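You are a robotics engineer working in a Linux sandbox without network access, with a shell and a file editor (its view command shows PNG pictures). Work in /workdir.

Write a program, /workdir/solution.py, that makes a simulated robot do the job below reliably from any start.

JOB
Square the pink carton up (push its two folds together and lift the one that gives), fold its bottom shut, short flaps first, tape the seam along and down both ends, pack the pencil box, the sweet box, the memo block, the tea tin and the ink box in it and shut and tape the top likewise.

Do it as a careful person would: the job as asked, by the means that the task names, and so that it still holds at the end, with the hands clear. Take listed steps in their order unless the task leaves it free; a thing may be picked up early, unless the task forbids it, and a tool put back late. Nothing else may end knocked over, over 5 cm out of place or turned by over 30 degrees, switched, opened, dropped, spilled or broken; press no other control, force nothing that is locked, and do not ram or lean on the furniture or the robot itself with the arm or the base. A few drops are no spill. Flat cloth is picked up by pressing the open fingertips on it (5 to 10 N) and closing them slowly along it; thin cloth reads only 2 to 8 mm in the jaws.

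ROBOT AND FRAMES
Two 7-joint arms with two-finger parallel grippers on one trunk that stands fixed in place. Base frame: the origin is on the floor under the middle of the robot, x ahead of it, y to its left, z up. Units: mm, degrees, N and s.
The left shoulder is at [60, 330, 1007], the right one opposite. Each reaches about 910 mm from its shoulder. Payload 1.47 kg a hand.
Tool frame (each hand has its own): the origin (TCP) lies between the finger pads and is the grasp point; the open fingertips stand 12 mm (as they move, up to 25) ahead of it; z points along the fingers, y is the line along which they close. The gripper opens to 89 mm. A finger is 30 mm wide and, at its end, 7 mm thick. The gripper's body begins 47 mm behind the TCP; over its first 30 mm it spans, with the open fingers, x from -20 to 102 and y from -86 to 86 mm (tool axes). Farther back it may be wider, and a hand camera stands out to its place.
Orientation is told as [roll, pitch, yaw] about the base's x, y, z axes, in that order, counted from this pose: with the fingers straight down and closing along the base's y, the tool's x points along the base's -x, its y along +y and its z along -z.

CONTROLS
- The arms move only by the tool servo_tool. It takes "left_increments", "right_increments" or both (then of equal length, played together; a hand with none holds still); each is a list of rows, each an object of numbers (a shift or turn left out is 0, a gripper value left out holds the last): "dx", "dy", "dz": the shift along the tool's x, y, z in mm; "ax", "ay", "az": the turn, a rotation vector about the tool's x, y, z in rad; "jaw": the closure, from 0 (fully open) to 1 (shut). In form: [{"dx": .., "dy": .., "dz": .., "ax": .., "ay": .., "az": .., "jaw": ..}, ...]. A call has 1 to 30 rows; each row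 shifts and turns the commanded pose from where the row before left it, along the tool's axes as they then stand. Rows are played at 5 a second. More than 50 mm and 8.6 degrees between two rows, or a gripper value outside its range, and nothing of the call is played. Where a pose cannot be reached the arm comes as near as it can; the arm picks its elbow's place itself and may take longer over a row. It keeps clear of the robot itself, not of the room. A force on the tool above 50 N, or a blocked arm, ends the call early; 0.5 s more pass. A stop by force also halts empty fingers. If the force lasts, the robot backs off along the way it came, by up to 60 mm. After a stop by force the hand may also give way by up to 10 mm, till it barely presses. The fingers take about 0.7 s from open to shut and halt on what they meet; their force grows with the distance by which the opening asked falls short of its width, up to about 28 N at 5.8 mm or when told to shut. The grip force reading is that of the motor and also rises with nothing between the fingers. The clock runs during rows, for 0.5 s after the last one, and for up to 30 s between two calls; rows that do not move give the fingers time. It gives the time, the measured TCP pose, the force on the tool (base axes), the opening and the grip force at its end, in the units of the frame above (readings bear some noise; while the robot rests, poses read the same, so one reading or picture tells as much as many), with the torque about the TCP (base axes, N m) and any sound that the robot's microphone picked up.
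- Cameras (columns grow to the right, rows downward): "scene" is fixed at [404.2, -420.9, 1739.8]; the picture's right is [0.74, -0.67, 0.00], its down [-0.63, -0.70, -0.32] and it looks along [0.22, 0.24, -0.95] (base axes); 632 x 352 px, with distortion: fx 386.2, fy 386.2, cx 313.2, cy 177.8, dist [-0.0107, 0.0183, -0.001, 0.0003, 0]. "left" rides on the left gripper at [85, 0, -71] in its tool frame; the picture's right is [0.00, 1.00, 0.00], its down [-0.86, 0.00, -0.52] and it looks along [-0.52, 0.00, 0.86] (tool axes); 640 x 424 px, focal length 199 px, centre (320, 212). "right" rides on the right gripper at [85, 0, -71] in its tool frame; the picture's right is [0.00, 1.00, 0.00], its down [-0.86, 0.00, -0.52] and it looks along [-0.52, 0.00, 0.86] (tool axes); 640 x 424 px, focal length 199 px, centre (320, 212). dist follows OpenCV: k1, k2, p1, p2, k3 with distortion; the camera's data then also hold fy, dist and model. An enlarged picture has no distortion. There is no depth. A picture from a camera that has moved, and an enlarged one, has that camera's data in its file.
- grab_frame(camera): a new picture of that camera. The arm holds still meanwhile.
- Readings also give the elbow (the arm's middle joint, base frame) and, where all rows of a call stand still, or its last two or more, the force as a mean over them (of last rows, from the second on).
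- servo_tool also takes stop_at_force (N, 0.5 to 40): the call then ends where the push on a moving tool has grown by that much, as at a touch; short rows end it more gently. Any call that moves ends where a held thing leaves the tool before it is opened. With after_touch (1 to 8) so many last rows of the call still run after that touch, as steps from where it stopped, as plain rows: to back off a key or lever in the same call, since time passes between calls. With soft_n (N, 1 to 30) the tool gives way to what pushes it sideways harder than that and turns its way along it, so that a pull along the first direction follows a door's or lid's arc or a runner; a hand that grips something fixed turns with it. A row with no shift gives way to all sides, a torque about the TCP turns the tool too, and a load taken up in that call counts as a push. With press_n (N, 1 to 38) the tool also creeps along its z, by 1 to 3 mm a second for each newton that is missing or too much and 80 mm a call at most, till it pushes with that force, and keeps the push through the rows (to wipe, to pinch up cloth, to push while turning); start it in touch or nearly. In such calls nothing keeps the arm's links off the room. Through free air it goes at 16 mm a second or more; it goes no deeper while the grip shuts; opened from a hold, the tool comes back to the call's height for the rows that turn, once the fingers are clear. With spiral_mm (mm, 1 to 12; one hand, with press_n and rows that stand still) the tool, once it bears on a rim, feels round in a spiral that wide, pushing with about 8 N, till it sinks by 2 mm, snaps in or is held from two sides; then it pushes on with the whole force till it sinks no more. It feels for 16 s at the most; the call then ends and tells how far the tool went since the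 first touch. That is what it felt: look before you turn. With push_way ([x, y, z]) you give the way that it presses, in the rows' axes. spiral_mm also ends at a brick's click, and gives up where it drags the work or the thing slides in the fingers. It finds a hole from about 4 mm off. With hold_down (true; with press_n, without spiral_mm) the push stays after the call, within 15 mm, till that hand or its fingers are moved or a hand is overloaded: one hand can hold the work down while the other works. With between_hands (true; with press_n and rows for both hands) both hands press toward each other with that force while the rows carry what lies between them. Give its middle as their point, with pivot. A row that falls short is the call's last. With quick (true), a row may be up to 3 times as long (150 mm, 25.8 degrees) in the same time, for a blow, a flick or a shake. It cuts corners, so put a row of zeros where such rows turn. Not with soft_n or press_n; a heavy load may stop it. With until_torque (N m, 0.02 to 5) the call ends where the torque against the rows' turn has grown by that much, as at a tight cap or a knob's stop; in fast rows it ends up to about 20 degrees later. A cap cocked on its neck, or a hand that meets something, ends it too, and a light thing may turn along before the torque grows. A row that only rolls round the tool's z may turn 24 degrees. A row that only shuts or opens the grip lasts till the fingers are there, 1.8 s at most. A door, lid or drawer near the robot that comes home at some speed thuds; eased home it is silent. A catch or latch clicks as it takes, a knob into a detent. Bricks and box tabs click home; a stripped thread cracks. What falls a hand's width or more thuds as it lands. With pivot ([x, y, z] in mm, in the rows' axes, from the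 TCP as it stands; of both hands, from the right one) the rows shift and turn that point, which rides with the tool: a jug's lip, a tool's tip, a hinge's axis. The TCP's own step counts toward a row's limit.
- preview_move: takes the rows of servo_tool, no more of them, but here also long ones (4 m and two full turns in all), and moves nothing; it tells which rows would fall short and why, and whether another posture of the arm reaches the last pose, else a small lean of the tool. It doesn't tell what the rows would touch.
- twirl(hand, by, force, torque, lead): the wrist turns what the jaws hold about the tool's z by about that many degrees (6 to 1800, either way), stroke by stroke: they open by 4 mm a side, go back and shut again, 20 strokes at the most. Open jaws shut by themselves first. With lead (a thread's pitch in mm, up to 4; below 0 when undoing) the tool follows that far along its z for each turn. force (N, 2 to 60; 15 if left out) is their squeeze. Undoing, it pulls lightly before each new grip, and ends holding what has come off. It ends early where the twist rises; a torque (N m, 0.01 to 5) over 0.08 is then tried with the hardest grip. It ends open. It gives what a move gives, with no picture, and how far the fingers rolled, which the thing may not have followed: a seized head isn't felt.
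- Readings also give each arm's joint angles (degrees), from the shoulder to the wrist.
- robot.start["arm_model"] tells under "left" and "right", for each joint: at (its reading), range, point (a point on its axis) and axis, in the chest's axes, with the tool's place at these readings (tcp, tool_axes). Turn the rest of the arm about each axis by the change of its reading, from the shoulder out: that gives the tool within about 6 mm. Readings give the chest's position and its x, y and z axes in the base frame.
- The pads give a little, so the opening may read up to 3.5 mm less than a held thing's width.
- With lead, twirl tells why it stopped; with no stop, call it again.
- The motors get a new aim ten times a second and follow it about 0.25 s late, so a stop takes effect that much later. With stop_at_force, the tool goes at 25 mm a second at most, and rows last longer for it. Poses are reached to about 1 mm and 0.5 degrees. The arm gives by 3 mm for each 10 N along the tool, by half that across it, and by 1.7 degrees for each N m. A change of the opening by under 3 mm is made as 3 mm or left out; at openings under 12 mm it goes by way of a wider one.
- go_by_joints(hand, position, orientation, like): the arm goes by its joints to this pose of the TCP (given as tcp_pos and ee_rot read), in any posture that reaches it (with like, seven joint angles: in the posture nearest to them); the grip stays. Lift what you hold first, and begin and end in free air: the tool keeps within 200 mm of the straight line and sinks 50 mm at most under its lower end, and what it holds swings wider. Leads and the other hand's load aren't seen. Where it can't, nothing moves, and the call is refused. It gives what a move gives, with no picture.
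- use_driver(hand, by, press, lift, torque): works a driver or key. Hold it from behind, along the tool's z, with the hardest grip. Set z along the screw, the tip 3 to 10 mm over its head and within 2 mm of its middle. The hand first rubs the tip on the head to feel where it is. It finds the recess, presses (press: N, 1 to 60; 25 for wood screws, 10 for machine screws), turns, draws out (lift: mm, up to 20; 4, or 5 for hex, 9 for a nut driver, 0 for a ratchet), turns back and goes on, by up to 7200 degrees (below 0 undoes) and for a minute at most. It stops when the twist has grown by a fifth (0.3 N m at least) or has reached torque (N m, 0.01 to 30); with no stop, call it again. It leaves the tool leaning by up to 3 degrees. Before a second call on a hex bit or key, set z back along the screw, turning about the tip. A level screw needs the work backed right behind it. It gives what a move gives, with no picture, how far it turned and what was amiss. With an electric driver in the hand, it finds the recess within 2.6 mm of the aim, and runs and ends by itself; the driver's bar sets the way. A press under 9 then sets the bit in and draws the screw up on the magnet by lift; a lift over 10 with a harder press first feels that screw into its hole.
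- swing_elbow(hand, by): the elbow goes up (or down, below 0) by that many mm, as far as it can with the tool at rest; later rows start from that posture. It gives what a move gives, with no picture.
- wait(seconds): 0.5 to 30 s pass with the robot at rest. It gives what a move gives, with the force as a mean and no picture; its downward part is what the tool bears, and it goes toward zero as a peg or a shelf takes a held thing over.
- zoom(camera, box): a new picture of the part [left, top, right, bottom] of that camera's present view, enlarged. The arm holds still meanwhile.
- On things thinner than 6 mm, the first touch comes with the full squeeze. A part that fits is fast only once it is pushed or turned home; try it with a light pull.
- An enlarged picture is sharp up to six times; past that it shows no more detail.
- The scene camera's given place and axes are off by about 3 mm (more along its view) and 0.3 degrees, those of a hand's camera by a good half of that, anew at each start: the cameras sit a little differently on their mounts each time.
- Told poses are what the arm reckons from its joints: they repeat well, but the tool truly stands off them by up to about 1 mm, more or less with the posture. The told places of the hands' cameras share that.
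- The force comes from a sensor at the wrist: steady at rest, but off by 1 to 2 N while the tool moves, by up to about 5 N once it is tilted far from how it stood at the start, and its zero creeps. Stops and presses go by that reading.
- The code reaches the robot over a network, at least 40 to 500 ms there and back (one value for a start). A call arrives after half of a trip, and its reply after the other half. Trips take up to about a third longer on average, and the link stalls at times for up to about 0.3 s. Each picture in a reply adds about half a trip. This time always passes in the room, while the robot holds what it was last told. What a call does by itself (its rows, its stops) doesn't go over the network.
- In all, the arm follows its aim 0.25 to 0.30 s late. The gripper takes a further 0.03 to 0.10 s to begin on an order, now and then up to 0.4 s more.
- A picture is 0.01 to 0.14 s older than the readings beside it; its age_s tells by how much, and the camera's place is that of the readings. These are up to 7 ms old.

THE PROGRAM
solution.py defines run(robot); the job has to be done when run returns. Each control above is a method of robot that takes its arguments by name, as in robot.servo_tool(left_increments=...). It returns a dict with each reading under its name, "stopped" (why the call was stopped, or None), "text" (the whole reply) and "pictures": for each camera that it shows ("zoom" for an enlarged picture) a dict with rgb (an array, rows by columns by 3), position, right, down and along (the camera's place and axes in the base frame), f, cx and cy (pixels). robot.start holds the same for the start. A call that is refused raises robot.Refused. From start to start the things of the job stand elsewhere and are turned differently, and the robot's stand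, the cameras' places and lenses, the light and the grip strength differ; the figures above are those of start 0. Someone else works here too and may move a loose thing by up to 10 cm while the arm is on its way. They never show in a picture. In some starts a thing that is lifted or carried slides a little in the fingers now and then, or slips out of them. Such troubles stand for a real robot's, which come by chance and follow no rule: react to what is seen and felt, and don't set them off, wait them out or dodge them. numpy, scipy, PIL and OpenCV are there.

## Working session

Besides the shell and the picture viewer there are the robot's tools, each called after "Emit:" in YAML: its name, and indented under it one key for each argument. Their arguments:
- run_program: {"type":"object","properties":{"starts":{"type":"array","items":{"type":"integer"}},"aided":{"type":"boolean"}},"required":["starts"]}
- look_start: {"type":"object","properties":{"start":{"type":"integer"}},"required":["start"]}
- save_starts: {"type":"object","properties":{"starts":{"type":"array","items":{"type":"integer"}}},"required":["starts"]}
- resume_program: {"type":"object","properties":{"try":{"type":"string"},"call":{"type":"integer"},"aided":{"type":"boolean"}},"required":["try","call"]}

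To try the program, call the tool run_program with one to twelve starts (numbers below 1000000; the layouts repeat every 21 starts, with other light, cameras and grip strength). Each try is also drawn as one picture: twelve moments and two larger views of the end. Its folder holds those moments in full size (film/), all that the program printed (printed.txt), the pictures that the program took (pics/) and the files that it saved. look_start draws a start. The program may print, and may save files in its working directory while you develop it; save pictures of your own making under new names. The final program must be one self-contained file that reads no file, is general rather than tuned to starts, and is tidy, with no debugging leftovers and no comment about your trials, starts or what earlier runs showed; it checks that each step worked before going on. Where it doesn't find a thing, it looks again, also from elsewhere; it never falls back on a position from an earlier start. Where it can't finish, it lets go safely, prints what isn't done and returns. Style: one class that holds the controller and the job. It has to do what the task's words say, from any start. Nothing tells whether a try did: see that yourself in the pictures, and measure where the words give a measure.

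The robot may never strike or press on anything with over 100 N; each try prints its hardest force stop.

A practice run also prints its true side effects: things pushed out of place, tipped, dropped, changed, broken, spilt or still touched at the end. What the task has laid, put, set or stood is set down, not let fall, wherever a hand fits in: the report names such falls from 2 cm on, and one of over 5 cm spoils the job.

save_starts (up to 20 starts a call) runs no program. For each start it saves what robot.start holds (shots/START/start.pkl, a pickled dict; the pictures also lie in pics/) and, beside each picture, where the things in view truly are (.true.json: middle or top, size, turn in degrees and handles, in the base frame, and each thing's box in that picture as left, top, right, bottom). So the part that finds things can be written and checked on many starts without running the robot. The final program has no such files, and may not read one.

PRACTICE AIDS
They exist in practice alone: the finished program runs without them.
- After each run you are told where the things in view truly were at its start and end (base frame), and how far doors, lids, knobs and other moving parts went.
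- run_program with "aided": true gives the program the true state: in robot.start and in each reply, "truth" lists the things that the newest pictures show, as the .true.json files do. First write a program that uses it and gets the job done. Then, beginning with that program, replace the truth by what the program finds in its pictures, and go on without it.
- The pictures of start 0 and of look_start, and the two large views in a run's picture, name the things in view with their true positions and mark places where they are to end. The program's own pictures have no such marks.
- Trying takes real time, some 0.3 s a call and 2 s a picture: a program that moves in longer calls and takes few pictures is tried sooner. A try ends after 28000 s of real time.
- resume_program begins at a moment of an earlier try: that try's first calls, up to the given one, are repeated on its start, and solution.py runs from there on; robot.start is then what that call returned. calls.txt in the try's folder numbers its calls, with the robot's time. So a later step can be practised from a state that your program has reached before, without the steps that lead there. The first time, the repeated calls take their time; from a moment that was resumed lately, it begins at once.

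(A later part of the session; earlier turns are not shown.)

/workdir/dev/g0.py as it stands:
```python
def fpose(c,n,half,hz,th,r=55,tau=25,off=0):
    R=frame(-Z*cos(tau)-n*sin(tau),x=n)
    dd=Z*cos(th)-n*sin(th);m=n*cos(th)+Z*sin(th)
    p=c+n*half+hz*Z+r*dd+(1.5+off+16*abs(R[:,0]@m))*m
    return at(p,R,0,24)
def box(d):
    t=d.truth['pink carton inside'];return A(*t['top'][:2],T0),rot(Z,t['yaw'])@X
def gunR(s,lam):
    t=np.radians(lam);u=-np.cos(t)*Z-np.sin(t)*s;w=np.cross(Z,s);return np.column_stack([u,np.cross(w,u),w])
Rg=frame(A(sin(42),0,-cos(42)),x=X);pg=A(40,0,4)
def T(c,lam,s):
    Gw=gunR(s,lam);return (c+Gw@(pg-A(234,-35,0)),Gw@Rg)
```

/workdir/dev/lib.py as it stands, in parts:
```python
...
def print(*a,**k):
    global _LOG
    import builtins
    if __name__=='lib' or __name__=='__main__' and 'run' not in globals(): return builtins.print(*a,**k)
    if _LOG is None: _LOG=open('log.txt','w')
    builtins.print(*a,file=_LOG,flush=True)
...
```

```bash
cd /workdir && cat dev/over.py dev/b.sh dev/l.sh dev/s1.py dev/g4.py dev/off.py dev/mont.py; ls; ls runs 2>/dev/null | tail -5
```

```text
# ======================================================== development overlay
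import inspect, pickle, sys, time, traceback
LOG = open("log.txt", "w", buffering=1)
JOINTS = open("joints.txt", "w", buffering=1)
def log(*a): print(*a, file=LOG)
def r0(v): return [int(round(x)) for x in v]
SKIP = {"move", "play", "call", "jaws", "wait", "jump", "grab", "snap", "<lambda>", "<dictcomp>", "<listcomp>"}

class Spy:
    def __init__(s, robot):
        s.r, s.n, s.start, s.Refused, s.truth, s.quiet = robot, CFG.get("call", 0), dict(robot.start), robot.Refused, {}, False
        s.start.setdefault("arm_model", MODEL)
        s.note(robot.start)
        if "call" in CFG: s.start["pictures"] = {c: s.grab_frame(camera=c)["pictures"][c] for c in ("scene", "left", "right")}
    def note(s, out):
        for t in out.get("truth") or []: s.truth[t["name"]] = t
    def __getattr__(s, name):
        f = getattr(s.r, name)
        def call(**kw):
            fr = inspect.currentframe().f_back
            while fr.f_code.co_name in SKIP: fr = fr.f_back
            where = f"{fr.f_code.co_name}:{fr.f_lineno}"
            try: out = f(**kw)
            except s.Refused as e:
                log("REFUSED", where, name, str(e)[:300]); s.n += 1; raise
            s.n += 1; s.note(out)
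            if name in ("servo_tool", "wait", "go_by_joints"):
                txt = out["text"]; extra = ""
                for line in txt.split("\n"):
                    if re.search("heard|out of reach|short|near|itself", line): extra += " | " + line.strip().replace("hand out of reach, approached as far as the arm can", "OOR")[:110]
                print(s.n, where, r0(out["left_joint angles"]), r0(out["right_joint angles"]), r0(out["left_tcp_pos"]), r0(out["right_tcp_pos"]), file=JOINTS)
                hands = "".join(k[0].upper() for k in kw if k.endswith("increments")) or kw.get("hand", "w")[0]
                log(f"{s.n} t{out['t']:.0f} {where} {hands} L{r0(out['left_wrist_force'])} R{r0(out['right_wrist_force'])} w{out['left_grip_width']:.0f}/{out['right_grip_width']:.0f}"
                    + (" STOP " + re.sub("stopped in |the force on the tool changed by as much.*", "", out["stopped"])[:70] if out["stopped"] else "") + extra)
            return out
        return call

class Dev(CartonPacker):
    def __init__(s, robot):
        super().__init__(Spy(robot)); s.k = 0; s.truth = s.robot.truth
    def snap(s, name, cams=("scene", "left", "right"), at=None, half=230):
        s.k += 1; pics = {}
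        for cam in cams:
            out = s.robot.grab_frame(camera=cam); pics[cam] = out["pictures"][cam]
        if at is not None:
            p = pics.get("scene") or s.scenecam
            d = at - np.array(p["position"]); z = d @ np.array(p["along"])
            u, v, h = p["cx"] + p["f"] * (d @ np.array(p["right"])) / z, p["cy"] + p["f"] * (d @ np.array(p["down"])) / z, p["f"] * half / z
            box = [int(max(0, u - h * 1.3)), int(max(0, v - h)), int(min(631, u + h * 1.3)), int(min(351, v + h))]
            pics["zoom"] = s.robot.zoom(camera="scene", box=box)["pictures"]["zoom"]
        if "scene" in pics: s.scenecam = pics["scene"]
        tag = f"{s.k:02d}{name}"
        for cam, p in pics.items():
            if cam != "scene" or at is None: cv2.imwrite(f"{tag}_{cam[0]}.png", p["rgb"][..., ::-1])
        meta = {c: {k: v for k, v in p.items() if k != "rgb"} for c, p in pics.items()}
        pickle.dump(dict(cams=meta, truth=dict(s.truth), centre=s.centre, yaw=s.yaw, goods=dict(s.goods),
                         poses={h: s.pose(h) for h in SIDE}), open(tag + ".pkl", "wb"))
        log("  >", tag, s.brief())
    def brief(s):
        T = s.truth; o = ""
        if "pink carton" in T:
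            t = T["pink carton"]; o += f"front{r0(t['centre'])} yaw{t['yaw']:.0f} tilt{t['tilt']:.0f} "
        if "pink carton inside" in T: o += f"in{r0(T['pink carton inside']['top'])} "
        if "pink carton left wall" in T: o += f"tube{T['pink carton left wall']['now']:.0f} "
        for end in ("bottom", "top"):
            o += end[0].upper() + "[" + " ".join(f"{w[0]}{T[n]['now']:.0f}" for w in ("left", "right", "front", "back") if (n := f"pink carton {w} {end} flap") in T) + "] "
        return o
    def peek(s, name): s.snap(name, ("scene",), at=s.centre + 90 * Z)

    def mount_error(s, pictures):
        s.k += 1; pickle.dump(pictures, open(f"cal{s.k}.pkl", "wb"))
        e = super().mount_error(pictures); log("  mount", np.round(e, 2)); return e
    def view(s, camera, points, margin=40):
        p = super().view(camera, points, margin); s.k += 1
        fr = inspect.currentframe().f_back
        while fr.f_code.co_name in ("pink_sight", "fit_carton", "<listcomp>"): fr = fr.f_back
        tag = f"v{s.k:03d}_{fr.f_code.co_name}_{camera[0]}"; s.tag = tag
        cv2.imwrite(tag + ".png", p["rgb"][..., ::-1])
        args = {k: v for k, v in fr.f_locals.items() if k in ("name", "level", "short", "long", "middle", "yaw", "angle")}
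        pickle.dump(dict(cam={k: p[k] for k in ("position", "right", "down", "along", "f", "cx", "cy")}, truth=dict(s.truth), args=args,
                         centre=s.centre, yaw=s.yaw, goods=dict(s.goods), edge=s.table_edge, packed=list(s.packed)), open(tag + ".pkl", "wb"))
        return p

class Aided(Dev):
    """Runs the real vision, logs its error, and goes on with the truth."""
    def real(s, name, *a):
        try: return getattr(CartonPacker, name)(s, *a)
        except RuntimeError as e: log("  ! vision", name, e)
    def good_truth(s, name, seen=True):
        t = s.truth[name]; new = vec(*t["centre"][:2], TABLE), t["yaw"]; o = f"{name[:3]}{r0(new[0][:2])}{new[1]:.0f}"
        if seen and name in s.goods: o += f" e{r0((s.goods[name][0] - new[0])[:2])}{wrap(s.goods[name][1] - new[1], 90):.0f}" + "!side" * (s.size[name] != GOODS[name][0])
        else: o += " MISSED"
        if t["tilt"] < 20: s.size[name] = GOODS[name][0]; s.goods[name] = new
        return o
    def survey_goods(s):
        s.real("survey_goods")
        log("  >", s.tag, "edge", s.table_edge, *[s.good_truth(name) for name in GOODS if name not in s.packed])
    def sight_good(s, name):
        seen = s.real("sight_good", name); log("  >", s.tag, s.good_truth(name, seen)); return True
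    def front(s):
        t = s.truth["pink carton"]; return vec(*t["centre"][:2], TABLE), t["yaw"]
    def find_flat(s):
        got = s.real("find_flat")
        if "pink carton" not in s.truth: return got
        m, y = s.front(); log("  >", s.tag, r0(m[:2]), y, got and f"e{r0((got[0] - m)[:2])}{got[1] - y:.1f}"); return m, y
    def sight_tube(s, middle, yaw, angle):
        got = s.real("sight_tube", middle, yaw, angle); m, y = s.front(); a = s.truth["pink carton left wall"]["now"]
        log("  >", s.tag, r0(m[:2]), y, "tube", a, got and f"e{r0((got[0] - m)[:2])}{got[1] - y:.1f} {got[2] - a:.1f} q{s.agreement:.2f}"); return m, y, a
    def sight_box(s, level, short, long):
        c0, y0 = s.centre, s.yaw
        got = s.real("sight_box", level, short, long); front, y = s.front()
        yaw = y0 + wrap(y - y0, 180); n = heading(yaw + 90); c = front + HALF_WIDE * n * np.sign(n @ (c0 - front))
        log("  >", s.tag, r0(c[:2]), yaw, s.brief()[s.brief().find("tube"):], got is not None and f"e{r0((s.centre - c)[:2])}{s.yaw - yaw:.1f} {r0(got)} q{s.agreement:.2f}")
        s.centre, s.yaw = c, yaw
        return got if got is not None else vec(short, long, short, long)
    def gun(s):
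        t = s.truth["blue tape gun"]; log("  >", s.tag, t["handles"][0], t["yaw"]); return vec(*t["handles"][0][:2], TABLE), t["yaw"]
    def find_gun(s): s.real("find_gun"); return s.gun()
    def sight_gun(s, middle, yaw): s.real("sight_gun", middle, yaw); return s.gun()

def run(robot):
    d = (Aided if CFG.get("aided", True) else Dev)(robot)
    try:
        if "setup" in CFG: CFG["setup"](d)
        if not CFG.get("from"): d.go_to_rest()
        for i, (name, step) in enumerate(d.steps_of_job()):
            if CFG.get("from", 0) <= i <= CFG.get("to", 99):
                log(f"== STAGE {i} {name} after call {d.robot.n}  centre {r0(d.centre)} yaw {d.yaw:.0f}")
                step()
        d.watch(d.centre, d.sides()); d.snap("end", at=d.centre + 90 * Z)
        log("== DONE"); print("DONE")
    except Exception as e:
        log(traceback.format_exc()[-900:]); print("FAILED", repr(e))
        d.snap("fail", at=d.centre + 90 * Z)
#!/bin/bash
# b.sh 'CFG dict'  -> development build;  b.sh final -> final build
cd /workdir
if [ "$1" = final ]; then cat src/head.py src/ctl.py src/see.py src/job.py src/tail.py > solution.py
else { cat src/head.py src/ctl.py src/see.py src/job.py; cat dev/model.py dev/over.py; [ -n "$2" ] && cat dev/$2; echo "CFG = dict($1)"; } > solution.py; fi
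python3 -m py_compile solution.py
#!/bin/bash
# l.sh [run|last] [from-pattern]: compact log
d=$( [ -z "$1" -o "$1" = last ] && ls -d /workdir/runs/* | tail -1 || ls -d /workdir/runs/$1* )
sed -n "/${2:-.}/,\$p" $d/log.txt | sed 's/ L\[-\?[01], -\?[01], -\?[01]\]//; s/ R\[-\?[01], -\?[01], -\?[01]\]//; s/, /,/g' | grep -vE '^[0-9]+ t[0-9]+ [a-z_]+:[0-9]+ [LRlrw]+ w[0-9]+/[0-9]+$' | grep -v '^ *[~^]*$' | cut -c1-${W:-170}
def parked(d, edge, centre, yaw, rest=True):
    d.table_edge = edge; d.centre, d.yaw = vec(*centre, TABLE), yaw
    for n in GOODS: d.goods[n] = d.parking_spot(n), 0.0
    d.goods["pencil box"] = vec(736, 372, TABLE), 0.0
    if rest: d.go_to_rest()
def run(robot):
    d=Dv(robot)
    d.rep('s');c,a=A(599,-43,T0),rot(Z,-14)@X;s=-a;n=np.cross(Z,a);H=178.5
    P=lambda k,z,lam,y=0:T(c+s*k+(H+z)*Z+y*n,lam,s)
    az=rot(Z,-30)@a;Rl=frame(-Z*cos(35)+az*sin(35),x=Z)
    L=lambda z,j:at(c+s*50+(H+z)*Z,Rl,-16,20)+(j,)
    d.strict=False;d.holding=False;d.cmd['left']=L(-7,.3)[:2]
    d.move(left=L(-13,.3),step=3)
    d.move(right=[P(-140,-50,3,-150),P(-140,-50,3),P(-128,-50,3)]);d.rep('r0',c+170*Z)
    k=-113
    d.move(right=P(k,-50,3),step=2);d.wait(.5)
    d.move(right=P(k,0,3),step=4)
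    d.move(right=[P(k,11,3),P(k+12,12,3)],step=3);d.shot('left','l3')
    d.move(right=[P(k+22,8,3),P(-65,8,8)],step=4);d.rep('r5',c+170*Z);d.shot('left','l5')
    R2=frame(-Z*cos(55)-n*sin(55),x=Z)
    L2=lambda z,y=58:at(c+s*10+y*n+(H+z)*Z,R2,-16,22)
    d.move(left=[L(30,.3)],step=8);d.rep('r6',c+170*Z);d.shot('left','l6')
    d.move(left=[L2(50,90),L2(15)]);d.move(left=L2(-11),step=3);d.shot('left','l7')
    d.move(right=[P(0,8,25),P(60,8,42),P(100,8,52)],step=6,astep=2);d.rep('r8',c+170*Z);d.shot('left','l8')
    d.move(right=[P(112,7,55),P(119,2,55),P(119,-6,55),P(114,-14,55)],step=3);d.shot('left','l9')
    d.move(right=P(114,-50,55),step=4);d.rep('r10',c+170*Z)
    d.move(right=P(114,-50,45),astep=2)
    d.move(right=P(114,-50,35),astep=2);d.rep('r11',c+170*Z)
    d.move(right=P(125,-50,30),astep=2,step=3)
    d.move(right=P(170,-50,30),step=5);d.rep('r12',c+170*Z)
    d.move(right=P(170,0,30,-150),step=15);d.rep('r13',c+170*Z)
    d.move(left=L2(80,120));d.rep('r14',c+170*Z,150)
"""Offline access to the program's vision on saved pictures."""
import pickle,glob,cv2,sys,time,json,os,numpy as np
src=''.join(open(f'/workdir/src/{n}.py').read() for n in('head','ctl','see','job'))
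exec(compile(src,'sol','exec'))
class Robot:
    def __init__(s,n=2): s.start=pickle.load(open(f'/workdir/shots/{n}/start.pkl','rb'))
class Off(CartonPacker):
    def __init__(s,n=2): super().__init__(Robot(n)); s.queue=[]
    def load_view(s,path):
        d=pickle.load(open(path[:-4]+'.pkl','rb'));d['pic']=dict(d['cam'],rgb=cv2.imread(path[:-4]+'.png')[...,::-1]);return d
    def view(s,camera,points,margin=40): return s.tint(s.pics[camera])
    def prepare(s,*a): pass
    def move(s,**k): pass
    def watch(s,*a): pass
def undist(c):
    K=np.array([[c['f'],0,c['cx']-.5],[0,c.get('fy',c['f']),c['cy']-.5],[0,0,1]]);N=np.array([[2*c['f'],0,2*c['cx']-.5],[0,2*c['f'],2*c['cy']-.5],[0,0,1]])
    m=cv2.initUndistortRectifyMap(K,np.array(c.get('dist',[0]*5),float),None,N,(1264,704),cv2.CV_32FC1)
    return dict(c,rgb=cv2.remap(c['rgb'],*m,cv2.INTER_CUBIC),f=2*c['f'],cx=2*c['cx'],cy=2*c['cy'])
r0=lambda v:[int(round(x)) for x in v]
import sys,cv2,numpy as np,glob,os
# mont.py rundir cols name...
d=sorted(glob.glob('/workdir/runs/*'))[-1] if sys.argv[1]=='last' else glob.glob('/workdir/runs/'+sys.argv[1]+'*')[0]
cols=int(sys.argv[2]);names=sys.argv[3:]
fs=[]
for n in names:
    fs+=sorted(glob.glob(f'{d}/{n}.png'))
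ims=[]
for f in fs:
    im=cv2.imread(f);h,w=im.shape[:2];k=min(640/w,424/h);im=cv2.resize(im,(int(w*k),int(h*k)),interpolation=cv2.INTER_AREA)
    cv2.putText(im,os.path.basename(f)[:-4],(5,18),0,.6,(0,0,0),3);cv2.putText(im,os.path.basename(f)[:-4],(5,18),0,.6,(0,255,255),1);ims.append(im)
if not ims: cv2.imwrite("/workdir/m.png",np.zeros((8,8,3),np.uint8));sys.exit()
H=max(i.shape[0] for i in ims)
ims=[cv2.copyMakeBorder(i,0,H-i.shape[0],0,640-i.shape[1],0) for i in ims]
while len(ims)%cols: ims.append(np.zeros_like(ims[0]))
g=np.vstack([np.hstack(ims[i:i+cols]) for i in range(0,len(ims),cols)])
k=min(1,float(os.environ.get('W',1500))/g.shape[1]);g=cv2.resize(g,None,fx=k,fy=k,interpolation=cv2.INTER_AREA)
cv2.imwrite('/workdir/m.png',g);print(d,len(fs))
__pycache__
dev
g0.png
g1.png
m.png
pics
runs
shots
solution.py
src
start0
034_start2
035_start2
036_start2
037_start2
038_start2
```

```bash
cd /workdir && cat runs/030*/log.txt | cut -c1-220 | tail -50; echo; W=200 dev/l.sh 035 "STAGE 5" | head -50
```

```text
 backB=90 backwall=92 frontB=90 frontT=1 leftB=90 leftT=0 leftwall=88 rightB=90 rightwall=88 {'centre': [581.0, -120.0, 866.0], 'yaw': -14.0, 'tilt': 90}
#6  t=337.3 r p=[733.9 -82.8 1064.4] rpy=[-6.6 -47.5 80.5] F=[3.8 -1.4 -3.7] T=[-0.32 -0.74 -0.09] w=22.1 q=-21,39,48,74,15,49,107 
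   >> stops so far: 2, the hardest at 54 N
#8  t=342.0 r p=[733.4 -82.2 1116.3] rpy=[-6.5 -47.6 80.4] F=[3.0 -1.2 -2.1] T=[-0.23 -0.63 -0.1] w=22.1 q=-18,38,46,66,14,57,111 
   >> heard: rip, rip | stops so far: 2, the hardest at 54 N
#9  t=344.7 r p=[718.5 -77.0 1129.7] rpy=[-4.7 -47.8 79.4] F=[1.0 -0.2 3.1] T=[-0.08 -0.06 -0.01] w=22.1 q=-19,36,47,67,15,58,112 
   >> heard: rip | stops so far: 2, the hardest at 54 N
#11  t=348.9 r p=[667.7 -64.2 1130.5] rpy=[-12.2 -47.4 84.8] F=[0.4 -0.1 7.6] T=[0.06 -0.18 -0.07] w=22.1 q=-31,23,55,88,23,47,105 
   >> heard: rip, rip | stops so far: 2, the hardest at 54 N
> r5 FL [2.1, 0.2, 17.6] FR [0.4, -0.1, 7.6]
 backB=90 backwall=92 frontB=90 frontT=1 leftB=90 leftT=0 leftwall=88 rightB=90 rightwall=88 {'centre': [581.0, -120.0, 866.0], 'yaw': -14.0, 'tilt': 90}
   (held-thing stop, resuming)
#15  t=353.4 l p=[550.8 -32.5 974.0] rpy=[-0.2 34.9 135.7] F=[0.4 0.5 -0.4] T=[-0.07 0.02 -0.07] w=61.5 q=-39,48,88,114,-73,42,36 
   >> stops so far: 2, the hardest at 54 N
> r6 FL [0.4, 0.5, -0.4] FR [-0.8, 0.1, -3.2]
 backB=90 backwall=92 frontB=90 frontT=0 leftB=90 leftT=0 leftwall=88 rightB=90 rightwall=88 {'centre': [581.0, -119.0, 866.0], 'yaw': -14.0, 'tilt': 90}
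#18  t=357.4 l p=[605.5 23.9 959.7] rpy=[0.3 54.9 76.2] F=[-0.2 0.8 0.9] T=[0.07 -0.04 0.03] w=61.5 q=-37,91,100,88,-45,67,-58 
   >> stops so far: 2, the hardest at 54 N
#19  t=360.1 l p=[605.6 24.3 943.0] rpy=[-0.2 55.5 75.8] F=[-1.3 0.8 14.1] T=[0.02 0.15 -0.01] w=61.9 q=-38,92,98,89,-46,66,-60 
   >> stops so far: 2, the hardest at 54 N
#22  t=373.6 r p=[373.1 11.6 1078.7] rpy=[-62.3 -27.5 116.8] F=[-1.1 0.3 -3.2] T=[0.03 0.22 -0.09] w=22.1 q=-9,-58,59,149,108,24,52 
   >> heard: rip | stops so far: 2, the hardest at 54 N
> r8 FL [-1.1, 0.5, 14.0] FR [-1.1, 0.3, -3.2]
 backB=90 backwall=92 frontB=90 frontT=0 leftB=90 leftT=0 leftwall=88 rightB=90 rightT=0 rightwall=88 {'centre': [581.0, -119.0, 866.0], 'yaw': -14.0, 'tilt': 90}
#25  t=379.1 r p=[351.1 17.9 1049.2] rpy=[-63.9 -26.0 117.7] F=[-5.6 1.2 -3.0] T=[0.18 0.91 -0.11] w=22.1 q=-7,-63,66,152,118,22,50 
   >> heard: snap, rip, rip | stops so far: 2, the hardest at 54 N
#27  t=382.5 r p=[351.0 18.8 1014.5] rpy=[-64.1 -25.9 117.8] F=[-5.1 1.1 -3.3] T=[0.19 0.78 -0.11] w=22.1 q=-10,-66,72,153,128,25,45 
   >> heard: rip, rip | stops so far: 2, the hardest at 54 N
> r10 FL [0.2, -0.3, 14.3] FR [-5.1, 1.1, -3.3]
 backB=90 backwall=92 frontB=90 frontT=0 leftB=90 leftT=0 leftwall=88 rightB=90 rightT=0 rightwall=88 {'centre': [581.0, -119.0, 866.0], 'yaw': -14.0, 'tilt': 90}
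#29  t=385.0 r p=[376.8 10.6 1035.0] rpy=[-55.3 -32.2 113.5] F=[-4.6 0.9 -3.6] T=[0.16 0.86 -0.13] w=22.1 q=-12,-55,61,150,112,28,53 
   >> stops so far: 2, the hardest at 54 N
#30  t=386.9 r p=[404.9 4.2 1051.6] rpy=[-44.9 -38.1 107.5] F=[-6.7 0.8 -2.8] T=[0.15 1.03 -0.24] w=22.5 q=-16,-47,54,146,97,35,63 
   >> heard: snap | stops so far: 2, the hardest at 54 N
> r11 FL [0.6, -0.4, 14.2] FR [-6.7, 0.8, -2.8]
 backB=90 backwall=92 frontB=90 frontT=0 leftB=90 leftT=0 leftwall=88 rightB=90 rightT=0 rightwall=88 {'centre': [582.0, -119.0, 866.0], 'yaw': -13.0, 'tilt': 90}
#32  t=389.6 r p=[411.5 2.2 1060.8] rpy=[-41.0 -40.1 104.9] F=[-0.8 0.1 -3.6] T=[0.0 0.2 -0.07] w=22.1 q=-17,-45,52,144,92,38,67 
   >> stops so far: 2, the hardest at 54 N
#33  t=392.2 r p=[367.7 13.9 1062.2] rpy=[-40.9 -40.1 104.9] F=[-0.7 -0.2 -3.5] T=[0.02 0.23 -0.04] w=22.1 q=-10,-53,51,148,91,38,75 
   >> stops so far: 2, the hardest at 54 N
> r12 FL [0.5, 0.3, 14.4] FR [-0.7, -0.2, -3.5]
 backB=90 backwall=92 frontB=90 frontT=0 leftB=90 leftT=0 leftwall=88 rightB=90 rightT=0 rightwall=88 {'centre': [582.0, -119.0, 866.0], 'yaw': -13.0, 'tilt': 90}
#35  t=395.8 r p=[331.0 -132.5 1111.4] rpy=[-40.9 -40.1 104.8] F=[-0.8 -0.1 -3.7] T=[0.02 0.2 -0.06] w=22.1 q=-5,-72,18,159,64,59,78 
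   >> stops so far: 2, the hardest at 54 N
> r13 FL [0.2, 0.3, 14.4] FR [-0.8, -0.1, -3.7]
 backB=90 backwall=92 frontB=90 frontT=0 leftB=90 leftT=0 leftwall=88 rightB=90 rightT=0 rightwall=88 {'centre': [582.0, -119.0, 866.0], 'yaw': -13.0, 'tilt': 90}
#37  t=398.0 l p=[620.3 84.6 1024.4] rpy=[0.2 54.9 76.2] F=[-0.3 0.2 0.9] T=[0.12 -0.06 0.01] w=61.5 q=-40,85,104,82,-40,77,-60 
   >> stops so far: 2, the hardest at 54 N
> r14 FL [-0.3, 0.2, 0.9] FR [-0.8, 0.2, -3.5]
 backB=90 backwall=92 frontB=90 frontT=0 leftB=90 leftT=0 leftwall=88 rightB=90 rightT=0 rightwall=88 {'centre': [583.0, -114.0, 866.0], 'yaw': -13.0, 'tilt': 90}

== STAGE 5 turn it upright after call 163  centre [612,-43,740] yaw -15
164 t450 watch:870 LR w89/89 | left hand out of reach,approached as far as the arm can: row 25 (row 25: joint 1 at its end (1 is at the shou
  > v034_sight_box_r [616,-44] -16.0 tube90 B[l90 r90 f90 b90] T[l0 r-0 f-0 b1]  e[-2,-7]1.3 [90,90,90,90] q0.61
170 t464 roll_over:1005 LR w53/54 | left hand out of reach,approached as far as the arm can: row 14 (row 14: joint 1 at its end (1 is at the shou
,-45),176)
  File "solution.py",line 1005,in roll_over
    self.move(**{hand: [pose(hand,0,110,TABLE + 280) + (53,),
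                        pose(hand,0,75,start[2] + 40),pose(hand,0,35,start[2])]
                 for hand in SIDE})
  File "solution.py",line 302,in move
    stop = self.play({hand: rows[hand][:30] for hand in rows},touch)
  File "solution.py",line 340,in play
    self.require(stop or short < 25,f"the {hand} hand cannot reach its aim")
  File "solution.py",line 208,in require
    raise RuntimeError(trouble)
RuntimeError: the left hand cannot reach its aim
  > 35fail front[595,-118,866] yaw-16 tilt90 in[616,-44,911] tube90 B[l90 r90 f90 b90] T[l0 r-0 f-0 b1] 
```

```bash
cd /workdir && grep -n "def T\|^T=\|T *= *lambda" -A8 dev/f0.py dev/f1.py dev/g0.py dev/g1.py dev/g3.py | head -60; ls runs/030*; ls runs/035*/ | head -100; cat runs/035*/calls.txt | sed -n 120,165p | cut -c1-200
```

```text
dev/g0.py:11:def T(c,lam,s):
dev/g0.py-12-    Gw=gunR(s,lam);return (c+Gw@(pg-A(234,-35,0)),Gw@Rg)
_sc.pkl
_sc.png
calls.txt
film
film.png
l3.pkl
l3.png
l5.pkl
l5.png
l6.pkl
l6.png
l7.pkl
l7.png
l8.pkl
l8.png
l9.pkl
l9.png
log.txt
pics
printed.txt
r0.pkl
r0.png
r10.pkl
r10.png
r11.pkl
r11.png
r12.pkl
r12.png
r13.pkl
r13.png
r14.pkl
r14.png
r5.pkl
r5.png
r6.pkl
r6.png
r8.pkl
r8.png
s.pkl
s.png
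solution.py
35fail.pkl
35fail_l.png
35fail_r.png
35fail_z.png
calls.txt
film
film.png
log.txt
pics
printed.txt
solution.py
v001_find_table_edge_l.pkl
v001_find_table_edge_l.png
v002_survey_goods_s.pkl
v002_survey_goods_s.png
v003_sight_good_l.pkl
v003_sight_good_l.png
v004_sight_good_l.pkl
v004_sight_good_l.png
v005_sight_good_l.pkl
v005_sight_good_l.png
v006_sight_good_l.pkl
v006_sight_good_l.png
v007_sight_good_l.pkl
v007_sight_good_l.png
v008_find_flat_s.pkl
v008_find_flat_s.png
v009_sight_tube_s.pkl
v009_sight_tube_s.png
v010_sight_tube_l.pkl
v010_sight_tube_l.png
v011_sight_tube_r.pkl
v011_sight_tube_r.png
v012_sight_tube_s.pkl
v012_sight_tube_s.png
v013_sight_tube_l.pkl
v013_sight_tube_l.png
v014_sight_tube_r.pkl
v014_sight_tube_r.png
v015_sight_tube_s.pkl
v015_sight_tube_s.png
v016_sight_tube_l.pkl
v016_sight_tube_l.png
v017_sight_tube_r.pkl
v017_sight_tube_r.png
v018_sight_box_s.pkl
v018_sight_box_s.png
v019_sight_box_l.pkl
v019_sight_box_l.png
v020_sight_box_r.pkl
v020_sight_box_r.png
v021_sight_box_s.pkl
v021_sight_box_s.png
v022_sight_box_l.pkl
v022_sight_box_l.png
v023_sight_box_r.pkl
v023_sight_box_r.png
v024_sight_box_s.pkl
v024_sight_box_s.png
v025_sight_box_l.pkl
v025_sight_box_l.png
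v026_sight_box_r.pkl
v026_sight_box_r.png
v027_sight_box_s.pkl
v027_sight_box_s.png
v028_sight_box_l.pkl
v028_sight_box_l.png
v029_sight_box_r.pkl
v029_sight_box_r.png
v030_find_gun_s.pkl
v030_find_gun_s.png
v031_sight_gun_r.pkl
v031_sight_gun_r.png
v032_sight_box_s.pkl
v032_sight_box_s.png
v033_sight_box_l.pkl
v033_sight_box_l.png
v034_sight_box_r.pkl
v034_sight_box_r.png
120 320.3 s wait
121 323.6 s servo_tool
122 325.5 s servo_tool
123 325.8 s zoom
124 326.3 s zoom
125 326.9 s zoom
126 327.5 s zoom
127 329.5 s servo_tool
128 332.8 s go_by_joints
129 333.1 s zoom
130 334.9 s servo_tool
131 337.2 s servo_tool
132 338.6 s servo_tool
133 343.0 s servo_tool
134 349.5 s servo_tool
135 352.4 s servo_tool
136 353.8 s servo_tool
137 356.6 s servo_tool
138 360.4 s go_by_joints
139 364.7 s servo_tool
140 367.9 s servo_tool
141 370.9 s servo_tool
142 373.4 s servo_tool
143 377.1 s servo_tool
144 382.8 s servo_tool
145 384.6 s servo_tool
146 388.0 s servo_tool
147 390.7 s servo_tool
148 394.4 s servo_tool
149 398.2 s servo_tool
150 401.8 s servo_tool
151 404.9 s servo_tool
152 409.1 s servo_tool
153 412.0 s servo_tool
154 414.9 s servo_tool
155 417.1 s servo_tool
156 422.0 s servo_tool
157 423.4 s servo_tool
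158 425.7 s servo_tool
159 433.3 s servo_tool
160 435.8 s servo_tool
161 438.0 s servo_tool
162 440.2 s servo_tool
163 444.1 s go_by_joints
164 450.1 s servo_tool
165 450.5 s zoom
```

```bash
cd /workdir && sed -n '/^129 /,/^163 /p' runs/035*/log.txt | cut -c1-170; cat runs/035*/printed.txt | tail -20; python3 dev/mont.py 030 3 r5 l5 r8 l8 l9 r10 r11 r12 r14
```

```text
FAILED RuntimeError('the left hand cannot reach its aim')
/workdir/runs/030_start2 9
```

View /workdir/m.png

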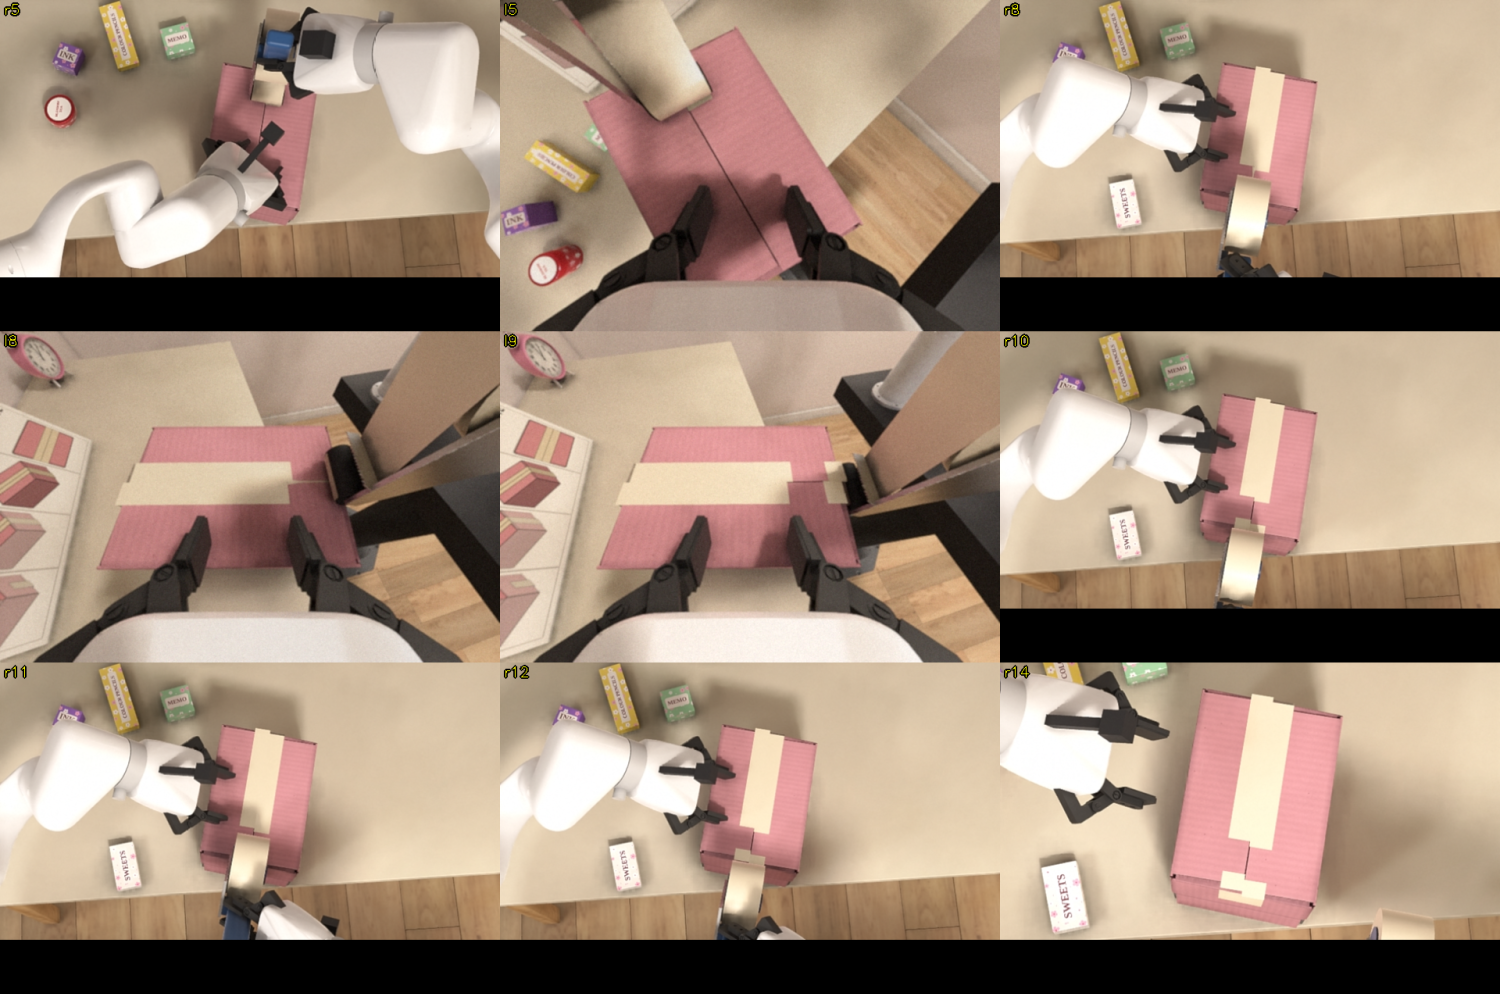

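```bash
cd /workdir && grep -E '^1(2[7-9]|[3-5][0-9]|6[0-3]) ' runs/035*/log.txt | cut -c1-170; grep -c . runs/035*/log.txt; grep -n "tape" runs/035*/log.txt | head -40 | cut -c1-160
```

```text
127 t330 take_gun:1144 R L[0, 0, 0] R[0, 0, 0] w89/88
128 t333 take_gun:1145 r L[0, 0, 0] R[-1, 0, 0] w89/88
130 t335 take_gun:1148 R L[0, 0, 1] R[-1, 0, 1] w89/50
131 t337 take_gun:1149 R L[0, 0, 0] R[0, 0, 1] w89/50
132 t339 take_gun:1150 R L[0, 0, 1] R[0, 0, 1] w89/22
133 t343 take_gun:1153 R L[0, 0, 0] R[-1, 0, -4] w89/22
134 t350 tape:1178 R L[0, 0, 0] R[0, 0, -4] w89/22
135 t352 tape:1180 R L[0, 0, 0] R[0, 0, -2] w89/22 STOP row 10 (right hand): 
136 t354 tape:1183 R L[0, 0, 0] R[0, 0, -4] w89/22
137 t357 prepare:384 L L[0, 0, 0] R[0, 0, -4] w89/22
138 t360 prepare:385 l L[0, 1, 0] R[-1, 0, -4] w89/22
139 t365 tape:1199 L L[0, 1, 0] R[-1, 0, -4] w80/22
140 t368 tape:1200 L L[-2, 0, 18] R[-1, 0, -4] w64/22
141 t371 tape:1203 R L[-3, 1, 18] R[-1, 0, -4] w64/22
142 t373 tape:1204 R L[-3, 1, 18] R[4, -1, -4] w64/22
143 t377 tape:1205 R L[-2, 1, 18] R[2, -1, -1] w64/22 | heard: rip, rip
144 t383 tape:1206 R L[-2, 1, 18] R[0, 0, 4] w64/22 | heard: rip, rip
145 t385 tape:1208 L L[0, 0, 0] R[0, 0, 0] w62/22 STOP row 3 (left hand): the held thing left the tool; the commanded pose is
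146 t388 tape:1208 LR L[0, 0, 1] R[-1, 0, 3] w62/22
147 t391 tape:1209 L L[-3, 1, 18] R[0, 0, 3] w63/22
148 t394 tape:1211 R L[-1, 0, 18] R[0, 0, 4] w63/22 | heard: rip, rip
149 t398 tape:1211 R L[-1, 0, 18] R[0, 0, 4] w63/22 | heard: rip, rip, rip
150 t402 tape:1211 R L[-1, 0, 18] R[0, 0, 3] w63/22 | heard: rip, rip
151 t405 tape:1211 R L[-1, 0, 18] R[-1, 0, 4] w63/22 | heard: rip, rip
152 t409 tape:1212 R L[-2, 0, 18] R[-4, 1, -3] w63/22
153 t412 tape:1214 R L[-1, 0, 18] R[-4, 1, -3] w63/22
154 t415 tape:1215 R L[-1, 0, 18] R[-8, 2, 0] w64/22 | heard: snap
155 t417 tape:1216 R L[-1, 0, 18] R[-1, 0, -4] w64/22
156 t422 tape:1217 R L[-2, 0, 18] R[0, 0, -4] w64/22
157 t423 tape:1219 L L[0, 0, 1] R[-1, 0, -4] w62/22 STOP row 4 (left hand): the held thing left the tool; the commanded pose is
158 t426 tape:1219 LR L[0, 0, 1] R[0, 0, -4] w62/22
159 t433 return_gun:1157 R L[0, 0, 0] R[-1, 0, -4] w62/22
160 t436 return_gun:1158 R L[0, 0, 0] R[-2, 0, 0] w62/22
161 t438 return_gun:1160 R L[0, 0, 1] R[-1, 0, 1] w62/49
162 t440 return_gun:1161 R L[0, 0, 1] R[-1, 0, 0] w62/49
163 t444 return_gun:1163 r L[0, 0, 1] R[0, 0, 0] w62/49
177
113:== STAGE 4 tape the bottom after call 121  centre [610, -49, 740] yaw -15
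124:134 t350 tape:1178 R L[0, 0, 0] R[0, 0, -4] w89/22
125:135 t352 tape:1180 R L[0, 0, 0] R[0, 0, -2] w89/22 STOP row 10 (right hand): 
126:136 t354 tape:1183 R L[0, 0, 0] R[0, 0, -4] w89/22
129:139 t365 tape:1199 L L[0, 1, 0] R[-1, 0, -4] w80/22
130:140 t368 tape:1200 L L[-2, 0, 18] R[-1, 0, -4] w64/22
131:141 t371 tape:1203 R L[-3, 1, 18] R[-1, 0, -4] w64/22
132:142 t373 tape:1204 R L[-3, 1, 18] R[4, -1, -4] w64/22
133:143 t377 tape:1205 R L[-2, 1, 18] R[2, -1, -1] w64/22 | heard: rip, rip
134:144 t383 tape:1206 R L[-2, 1, 18] R[0, 0, 4] w64/22 | heard: rip, rip
135:145 t385 tape:1208 L L[0, 0, 0] R[0, 0, 0] w62/22 STOP row 3 (left hand): the held thing left the tool; the commanded pose is
136:146 t388 tape:1208 LR L[0, 0, 1] R[-1, 0, 3] w62/22
137:147 t391 tape:1209 L L[-3, 1, 18] R[0, 0, 3] w63/22
138:148 t394 tape:1211 R L[-1, 0, 18] R[0, 0, 4] w63/22 | heard: rip, rip
139:149 t398 tape:1211 R L[-1, 0, 18] R[0, 0, 4] w63/22 | heard: rip, rip, rip
140:150 t402 tape:1211 R L[-1, 0, 18] R[0, 0, 3] w63/22 | heard: rip, rip
141:151 t405 tape:1211 R L[-1, 0, 18] R[-1, 0, 4] w63/22 | heard: rip, rip
142:152 t409 tape:1212 R L[-2, 0, 18] R[-4, 1, -3] w63/22
143:153 t412 tape:1214 R L[-1, 0, 18] R[-4, 1, -3] w63/22
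144:154 t415 tape:1215 R L[-1, 0, 18] R[-8, 2, 0] w64/22 | heard: snap
145:155 t417 tape:1216 R L[-1, 0, 18] R[-1, 0, -4] w64/22
146:156 t422 tape:1217 R L[-2, 0, 18] R[0, 0, -4] w64/22
147:157 t423 tape:1219 L L[0, 0, 1] R[-1, 0, -4] w62/22 STOP row 4 (left hand): the held thing left the tool; the commanded pose is
148:158 t426 tape:1219 LR L[0, 0, 1] R[0, 0, -4] w62/22
```

```bash
cd /workdir && grep -n "tape:" runs/037*/log.txt | cut -c1-160; python3 - <<'E'
import pickle,json
d=pickle.load(open('/workdir/runs/037_start2/'+sorted(__import__('os').listdir('/workdir/runs/037_start2'))[0],'rb')) if 0 else None
import glob
f=sorted(glob.glob('/workdir/runs/038*/*.pkl'))[-1]
d=pickle.load(open(f,'rb'))
for k,v in d['truth'].items(): print(k, {a:b for a,b in v.items() if a not in('name','box')})
E
```

```text
140:318 t839 tape:1242 R L[-1, 0, 0] R[0, 0, 1] w89/26
141:319 t840 tape:1244 R L[-1, 0, 0] R[-1, 0, -1] w89/22 STOP row 4 (right hand): 
142:320 t842 tape:1247 R L[-1, 0, 0] R[-1, 0, -4] w89/22
143:321 t847 tape:1263 L L[0, 0, 0] R[-1, 0, -4] w80/22
144:322 t850 tape:1264 L L[-3, 1, 12] R[-1, 0, -4] w64/22
145:323 t853 tape:1267 R L[-2, 1, 12] R[-1, 0, -3] w64/22
146:324 t856 tape:1268 R L[-2, 1, 12] R[2, -1, -4] w64/22
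147:325 t859 tape:1269 R L[-2, 1, 12] R[1, 0, -3] w64/22
148:326 t865 tape:1270 R L[-2, 1, 12] R[0, 0, 4] w64/22 | heard: rip, rip
149:327 t867 tape:1272 L L[0, 0, 0] R[0, 0, 0] w62/22 STOP row 3 (left hand): the held thing left the tool; the commanded pose is
150:328 t870 tape:1272 LR L[0, 0, 1] R[-1, 1, 3] w62/22
151:329 t873 tape:1273 L L[-5, 2, 15] R[-1, 1, 3] w64/22
152:330 t877 tape:1275 R L[-5, 2, 15] R[0, 0, 4] w64/22 | heard: rip, rip
153:331 t880 tape:1275 R L[-5, 2, 15] R[0, 0, 3] w64/22 | heard: rip, rip, rip
154:332 t884 tape:1275 R L[-5, 2, 16] R[-2, 1, 4] w64/22 | heard: rip, rip
155:333 t887 tape:1275 R L[-5, 2, 15] R[0, 0, 2] w64/22 | heard: rip, rip
156:334 t892 tape:1276 R L[0, 0, 13] R[-14, 2, 17] w63/22
157:335 t894 tape:1278 R L[5, -1, 10] R[-18, 3, 16] w64/34
158:336 t897 tape:1279 R L[4, 0, 10] R[-19, 3, 27] w64/35
159:337 t899 tape:1280 R L[3, 0, 10] R[-1, 2, -2] w64/22
160:338 t904 tape:1281 R L[1, 2, 12] R[0, 0, -4] w63/22 | heard: snap
161:339 t905 tape:1283 L L[-1, 0, 1] R[-1, 0, -4] w62/22 STOP row 3 (left hand): the held thing left the tool; the commanded pose is
162:340 t910 tape:1283 LR L[-1, 0, 1] R[-1, 0, -4] w62/22
pink carton {'centre': [595.0, -118.0, 866.0], 'size': [210.0, 101.0, 4.0], 'yaw': -16.0, 'tilt': 90, 'foot_top_z': [816.0, 917.0]}
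pencil box {'centre': [736.0, 372.0, 751.0], 'size': [125.0, 40.0, 22.0], 'yaw': 0.0, 'tilt': 0, 'foot_top_z': [740.0, 762.0]}
pink carton inside {'top': [616.0, -44.0, 911.0], 'size': [198.0, 138.0], 'yaw': -16.0}
sweet box {'centre': [610.0, 451.0, 753.0], 'size': [78.0, 42.0, 26.0], 'yaw': 0.0, 'tilt': 0, 'foot_top_z': [740.0, 766.0]}
memo block {'centre': [690.0, 449.0, 755.0], 'size': [52.0, 52.0, 30.0], 'yaw': -90.0, 'tilt': 0, 'foot_top_z': [740.0, 770.0]}
tea tin {'centre': [758.0, 450.0, 759.0], 'size': [54.0, 54.0, 38.0], 'yaw': -29.0, 'tilt': 0, 'foot_top_z': [740.0, 778.0]}
ink box {'centre': [535.0, 451.0, 760.0], 'size': [42.0, 42.0, 40.0], 'yaw': -90.0, 'tilt': 0, 'foot_top_z': [740.0, 780.0]}
pink carton back bottom flap {'centre': [626.0, -7.0, 917.0], 'handles': [[651.0, -45.0, 917.0]], 'moves': 'turns', 'axis': [0.96, -0.27, 0.0], 'pivot': [637.0, 30.0, 917.0], 'now': 90.3, 'shut_open': [90.0, 0.0]}
pink carton back wall {'centre': [637.0, 30.0, 866.0], 'moves': 'turns', 'axis': [0.0, 0.0, 1.0], 'pivot': [737.0, -1.0, 866.0], 'now': 89.9, 'shut_open': [90.0, 0.0]}
pink carton left bottom flap {'centre': [550.0, -26.0, 913.0], 'handles': [[585.0, -10.0, 913.0]], 'moves': 'turns', 'axis': [0.27, 0.96, 0.0], 'pivot': [513.0, -15.0, 913.0], 'now': 90.0, 'shut_open': [90.0, 0.0]}
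pink carton right bottom flap {'centre': [682.0, -63.0, 913.0], 'handles': [[647.0, -78.0, 913.0]], 'moves': 'turns', 'axis': [-0.27, -0.96, 0.0], 'pivot': [719.0, -73.0, 913.0], 'now': 90.0, 'shut_open': [90.0, 0.0]}
pink carton front bottom flap {'centre': [606.0, -82.0, 917.0], 'handles': [[581.0, -44.0, 917.0]], 'moves': 'turns', 'axis': [-0.96, 0.27, 0.0], 'pivot': [595.0, -118.0, 917.0], 'now': 90.3, 'shut_open': [90.0, 0.0]}
pink carton left wall {'centre': [513.0, -15.0, 866.0], 'moves': 'turns', 'axis': [0.0, 0.0, 1.0], 'pivot': [535.0, 57.0, 866.0], 'now': 90.1, 'shut_open': [90.0, 0.0]}
pink carton right wall {'centre': [719.0, -73.0, 866.0], 'moves': 'turns', 'axis': [0.0, 0.0, 1.0], 'pivot': [697.0, -145.0, 866.0], 'now': 90.1, 'shut_open': [90.0, 0.0]}
pink carton back top flap {'centre': [636.0, 29.0, 778.0], 'handles': [[636.0, 29.0, 748.0]], 'moves': 'turns', 'axis': [-0.96, 0.27, 0.0], 'pivot': [637.0, 30.0, 816.0], 'now': 1.1, 'shut_open': [90.0, 0.0]}
pink carton left top flap {'centre': [513.0, -15.0, 782.0], 'handles': [[513.0, -15.0, 752.0]], 'moves': 'turns', 'axis': [-0.27, -0.96, 0.0], 'pivot': [513.0, -15.0, 820.0], 'now': 0.0, 'shut_open': [90.0, 0.0]}
pink carton right top flap {'centre': [719.0, -73.0, 782.0], 'handles': [[719.0, -73.0, 752.0]], 'moves': 'turns', 'axis': [0.27, 0.96, 0.0], 'pivot': [719.0, -73.0, 820.0], 'now': -0.0, 'shut_open': [90.0, 0.0]}
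blue tape gun {'centre': [689.0, -463.0, 769.0], 'size': [307.0, 125.0, 58.0], 'yaw': 4.0, 'tilt': 0, 'foot_top_z': [740.0, 798.0], 'handles': [[597.0, -488.0, 769.0]]}
pink carton front top flap {'centre': [595.0, -118.0, 778.0], 'handles': [[595.0, -118.0, 748.0]], 'moves': 'turns', 'axis': [0.96, -0.27, 0.0], 'pivot': [595.0, -118.0, 816.0], 'now': -0.1, 'shut_open': [90.0, 0.0]}
```

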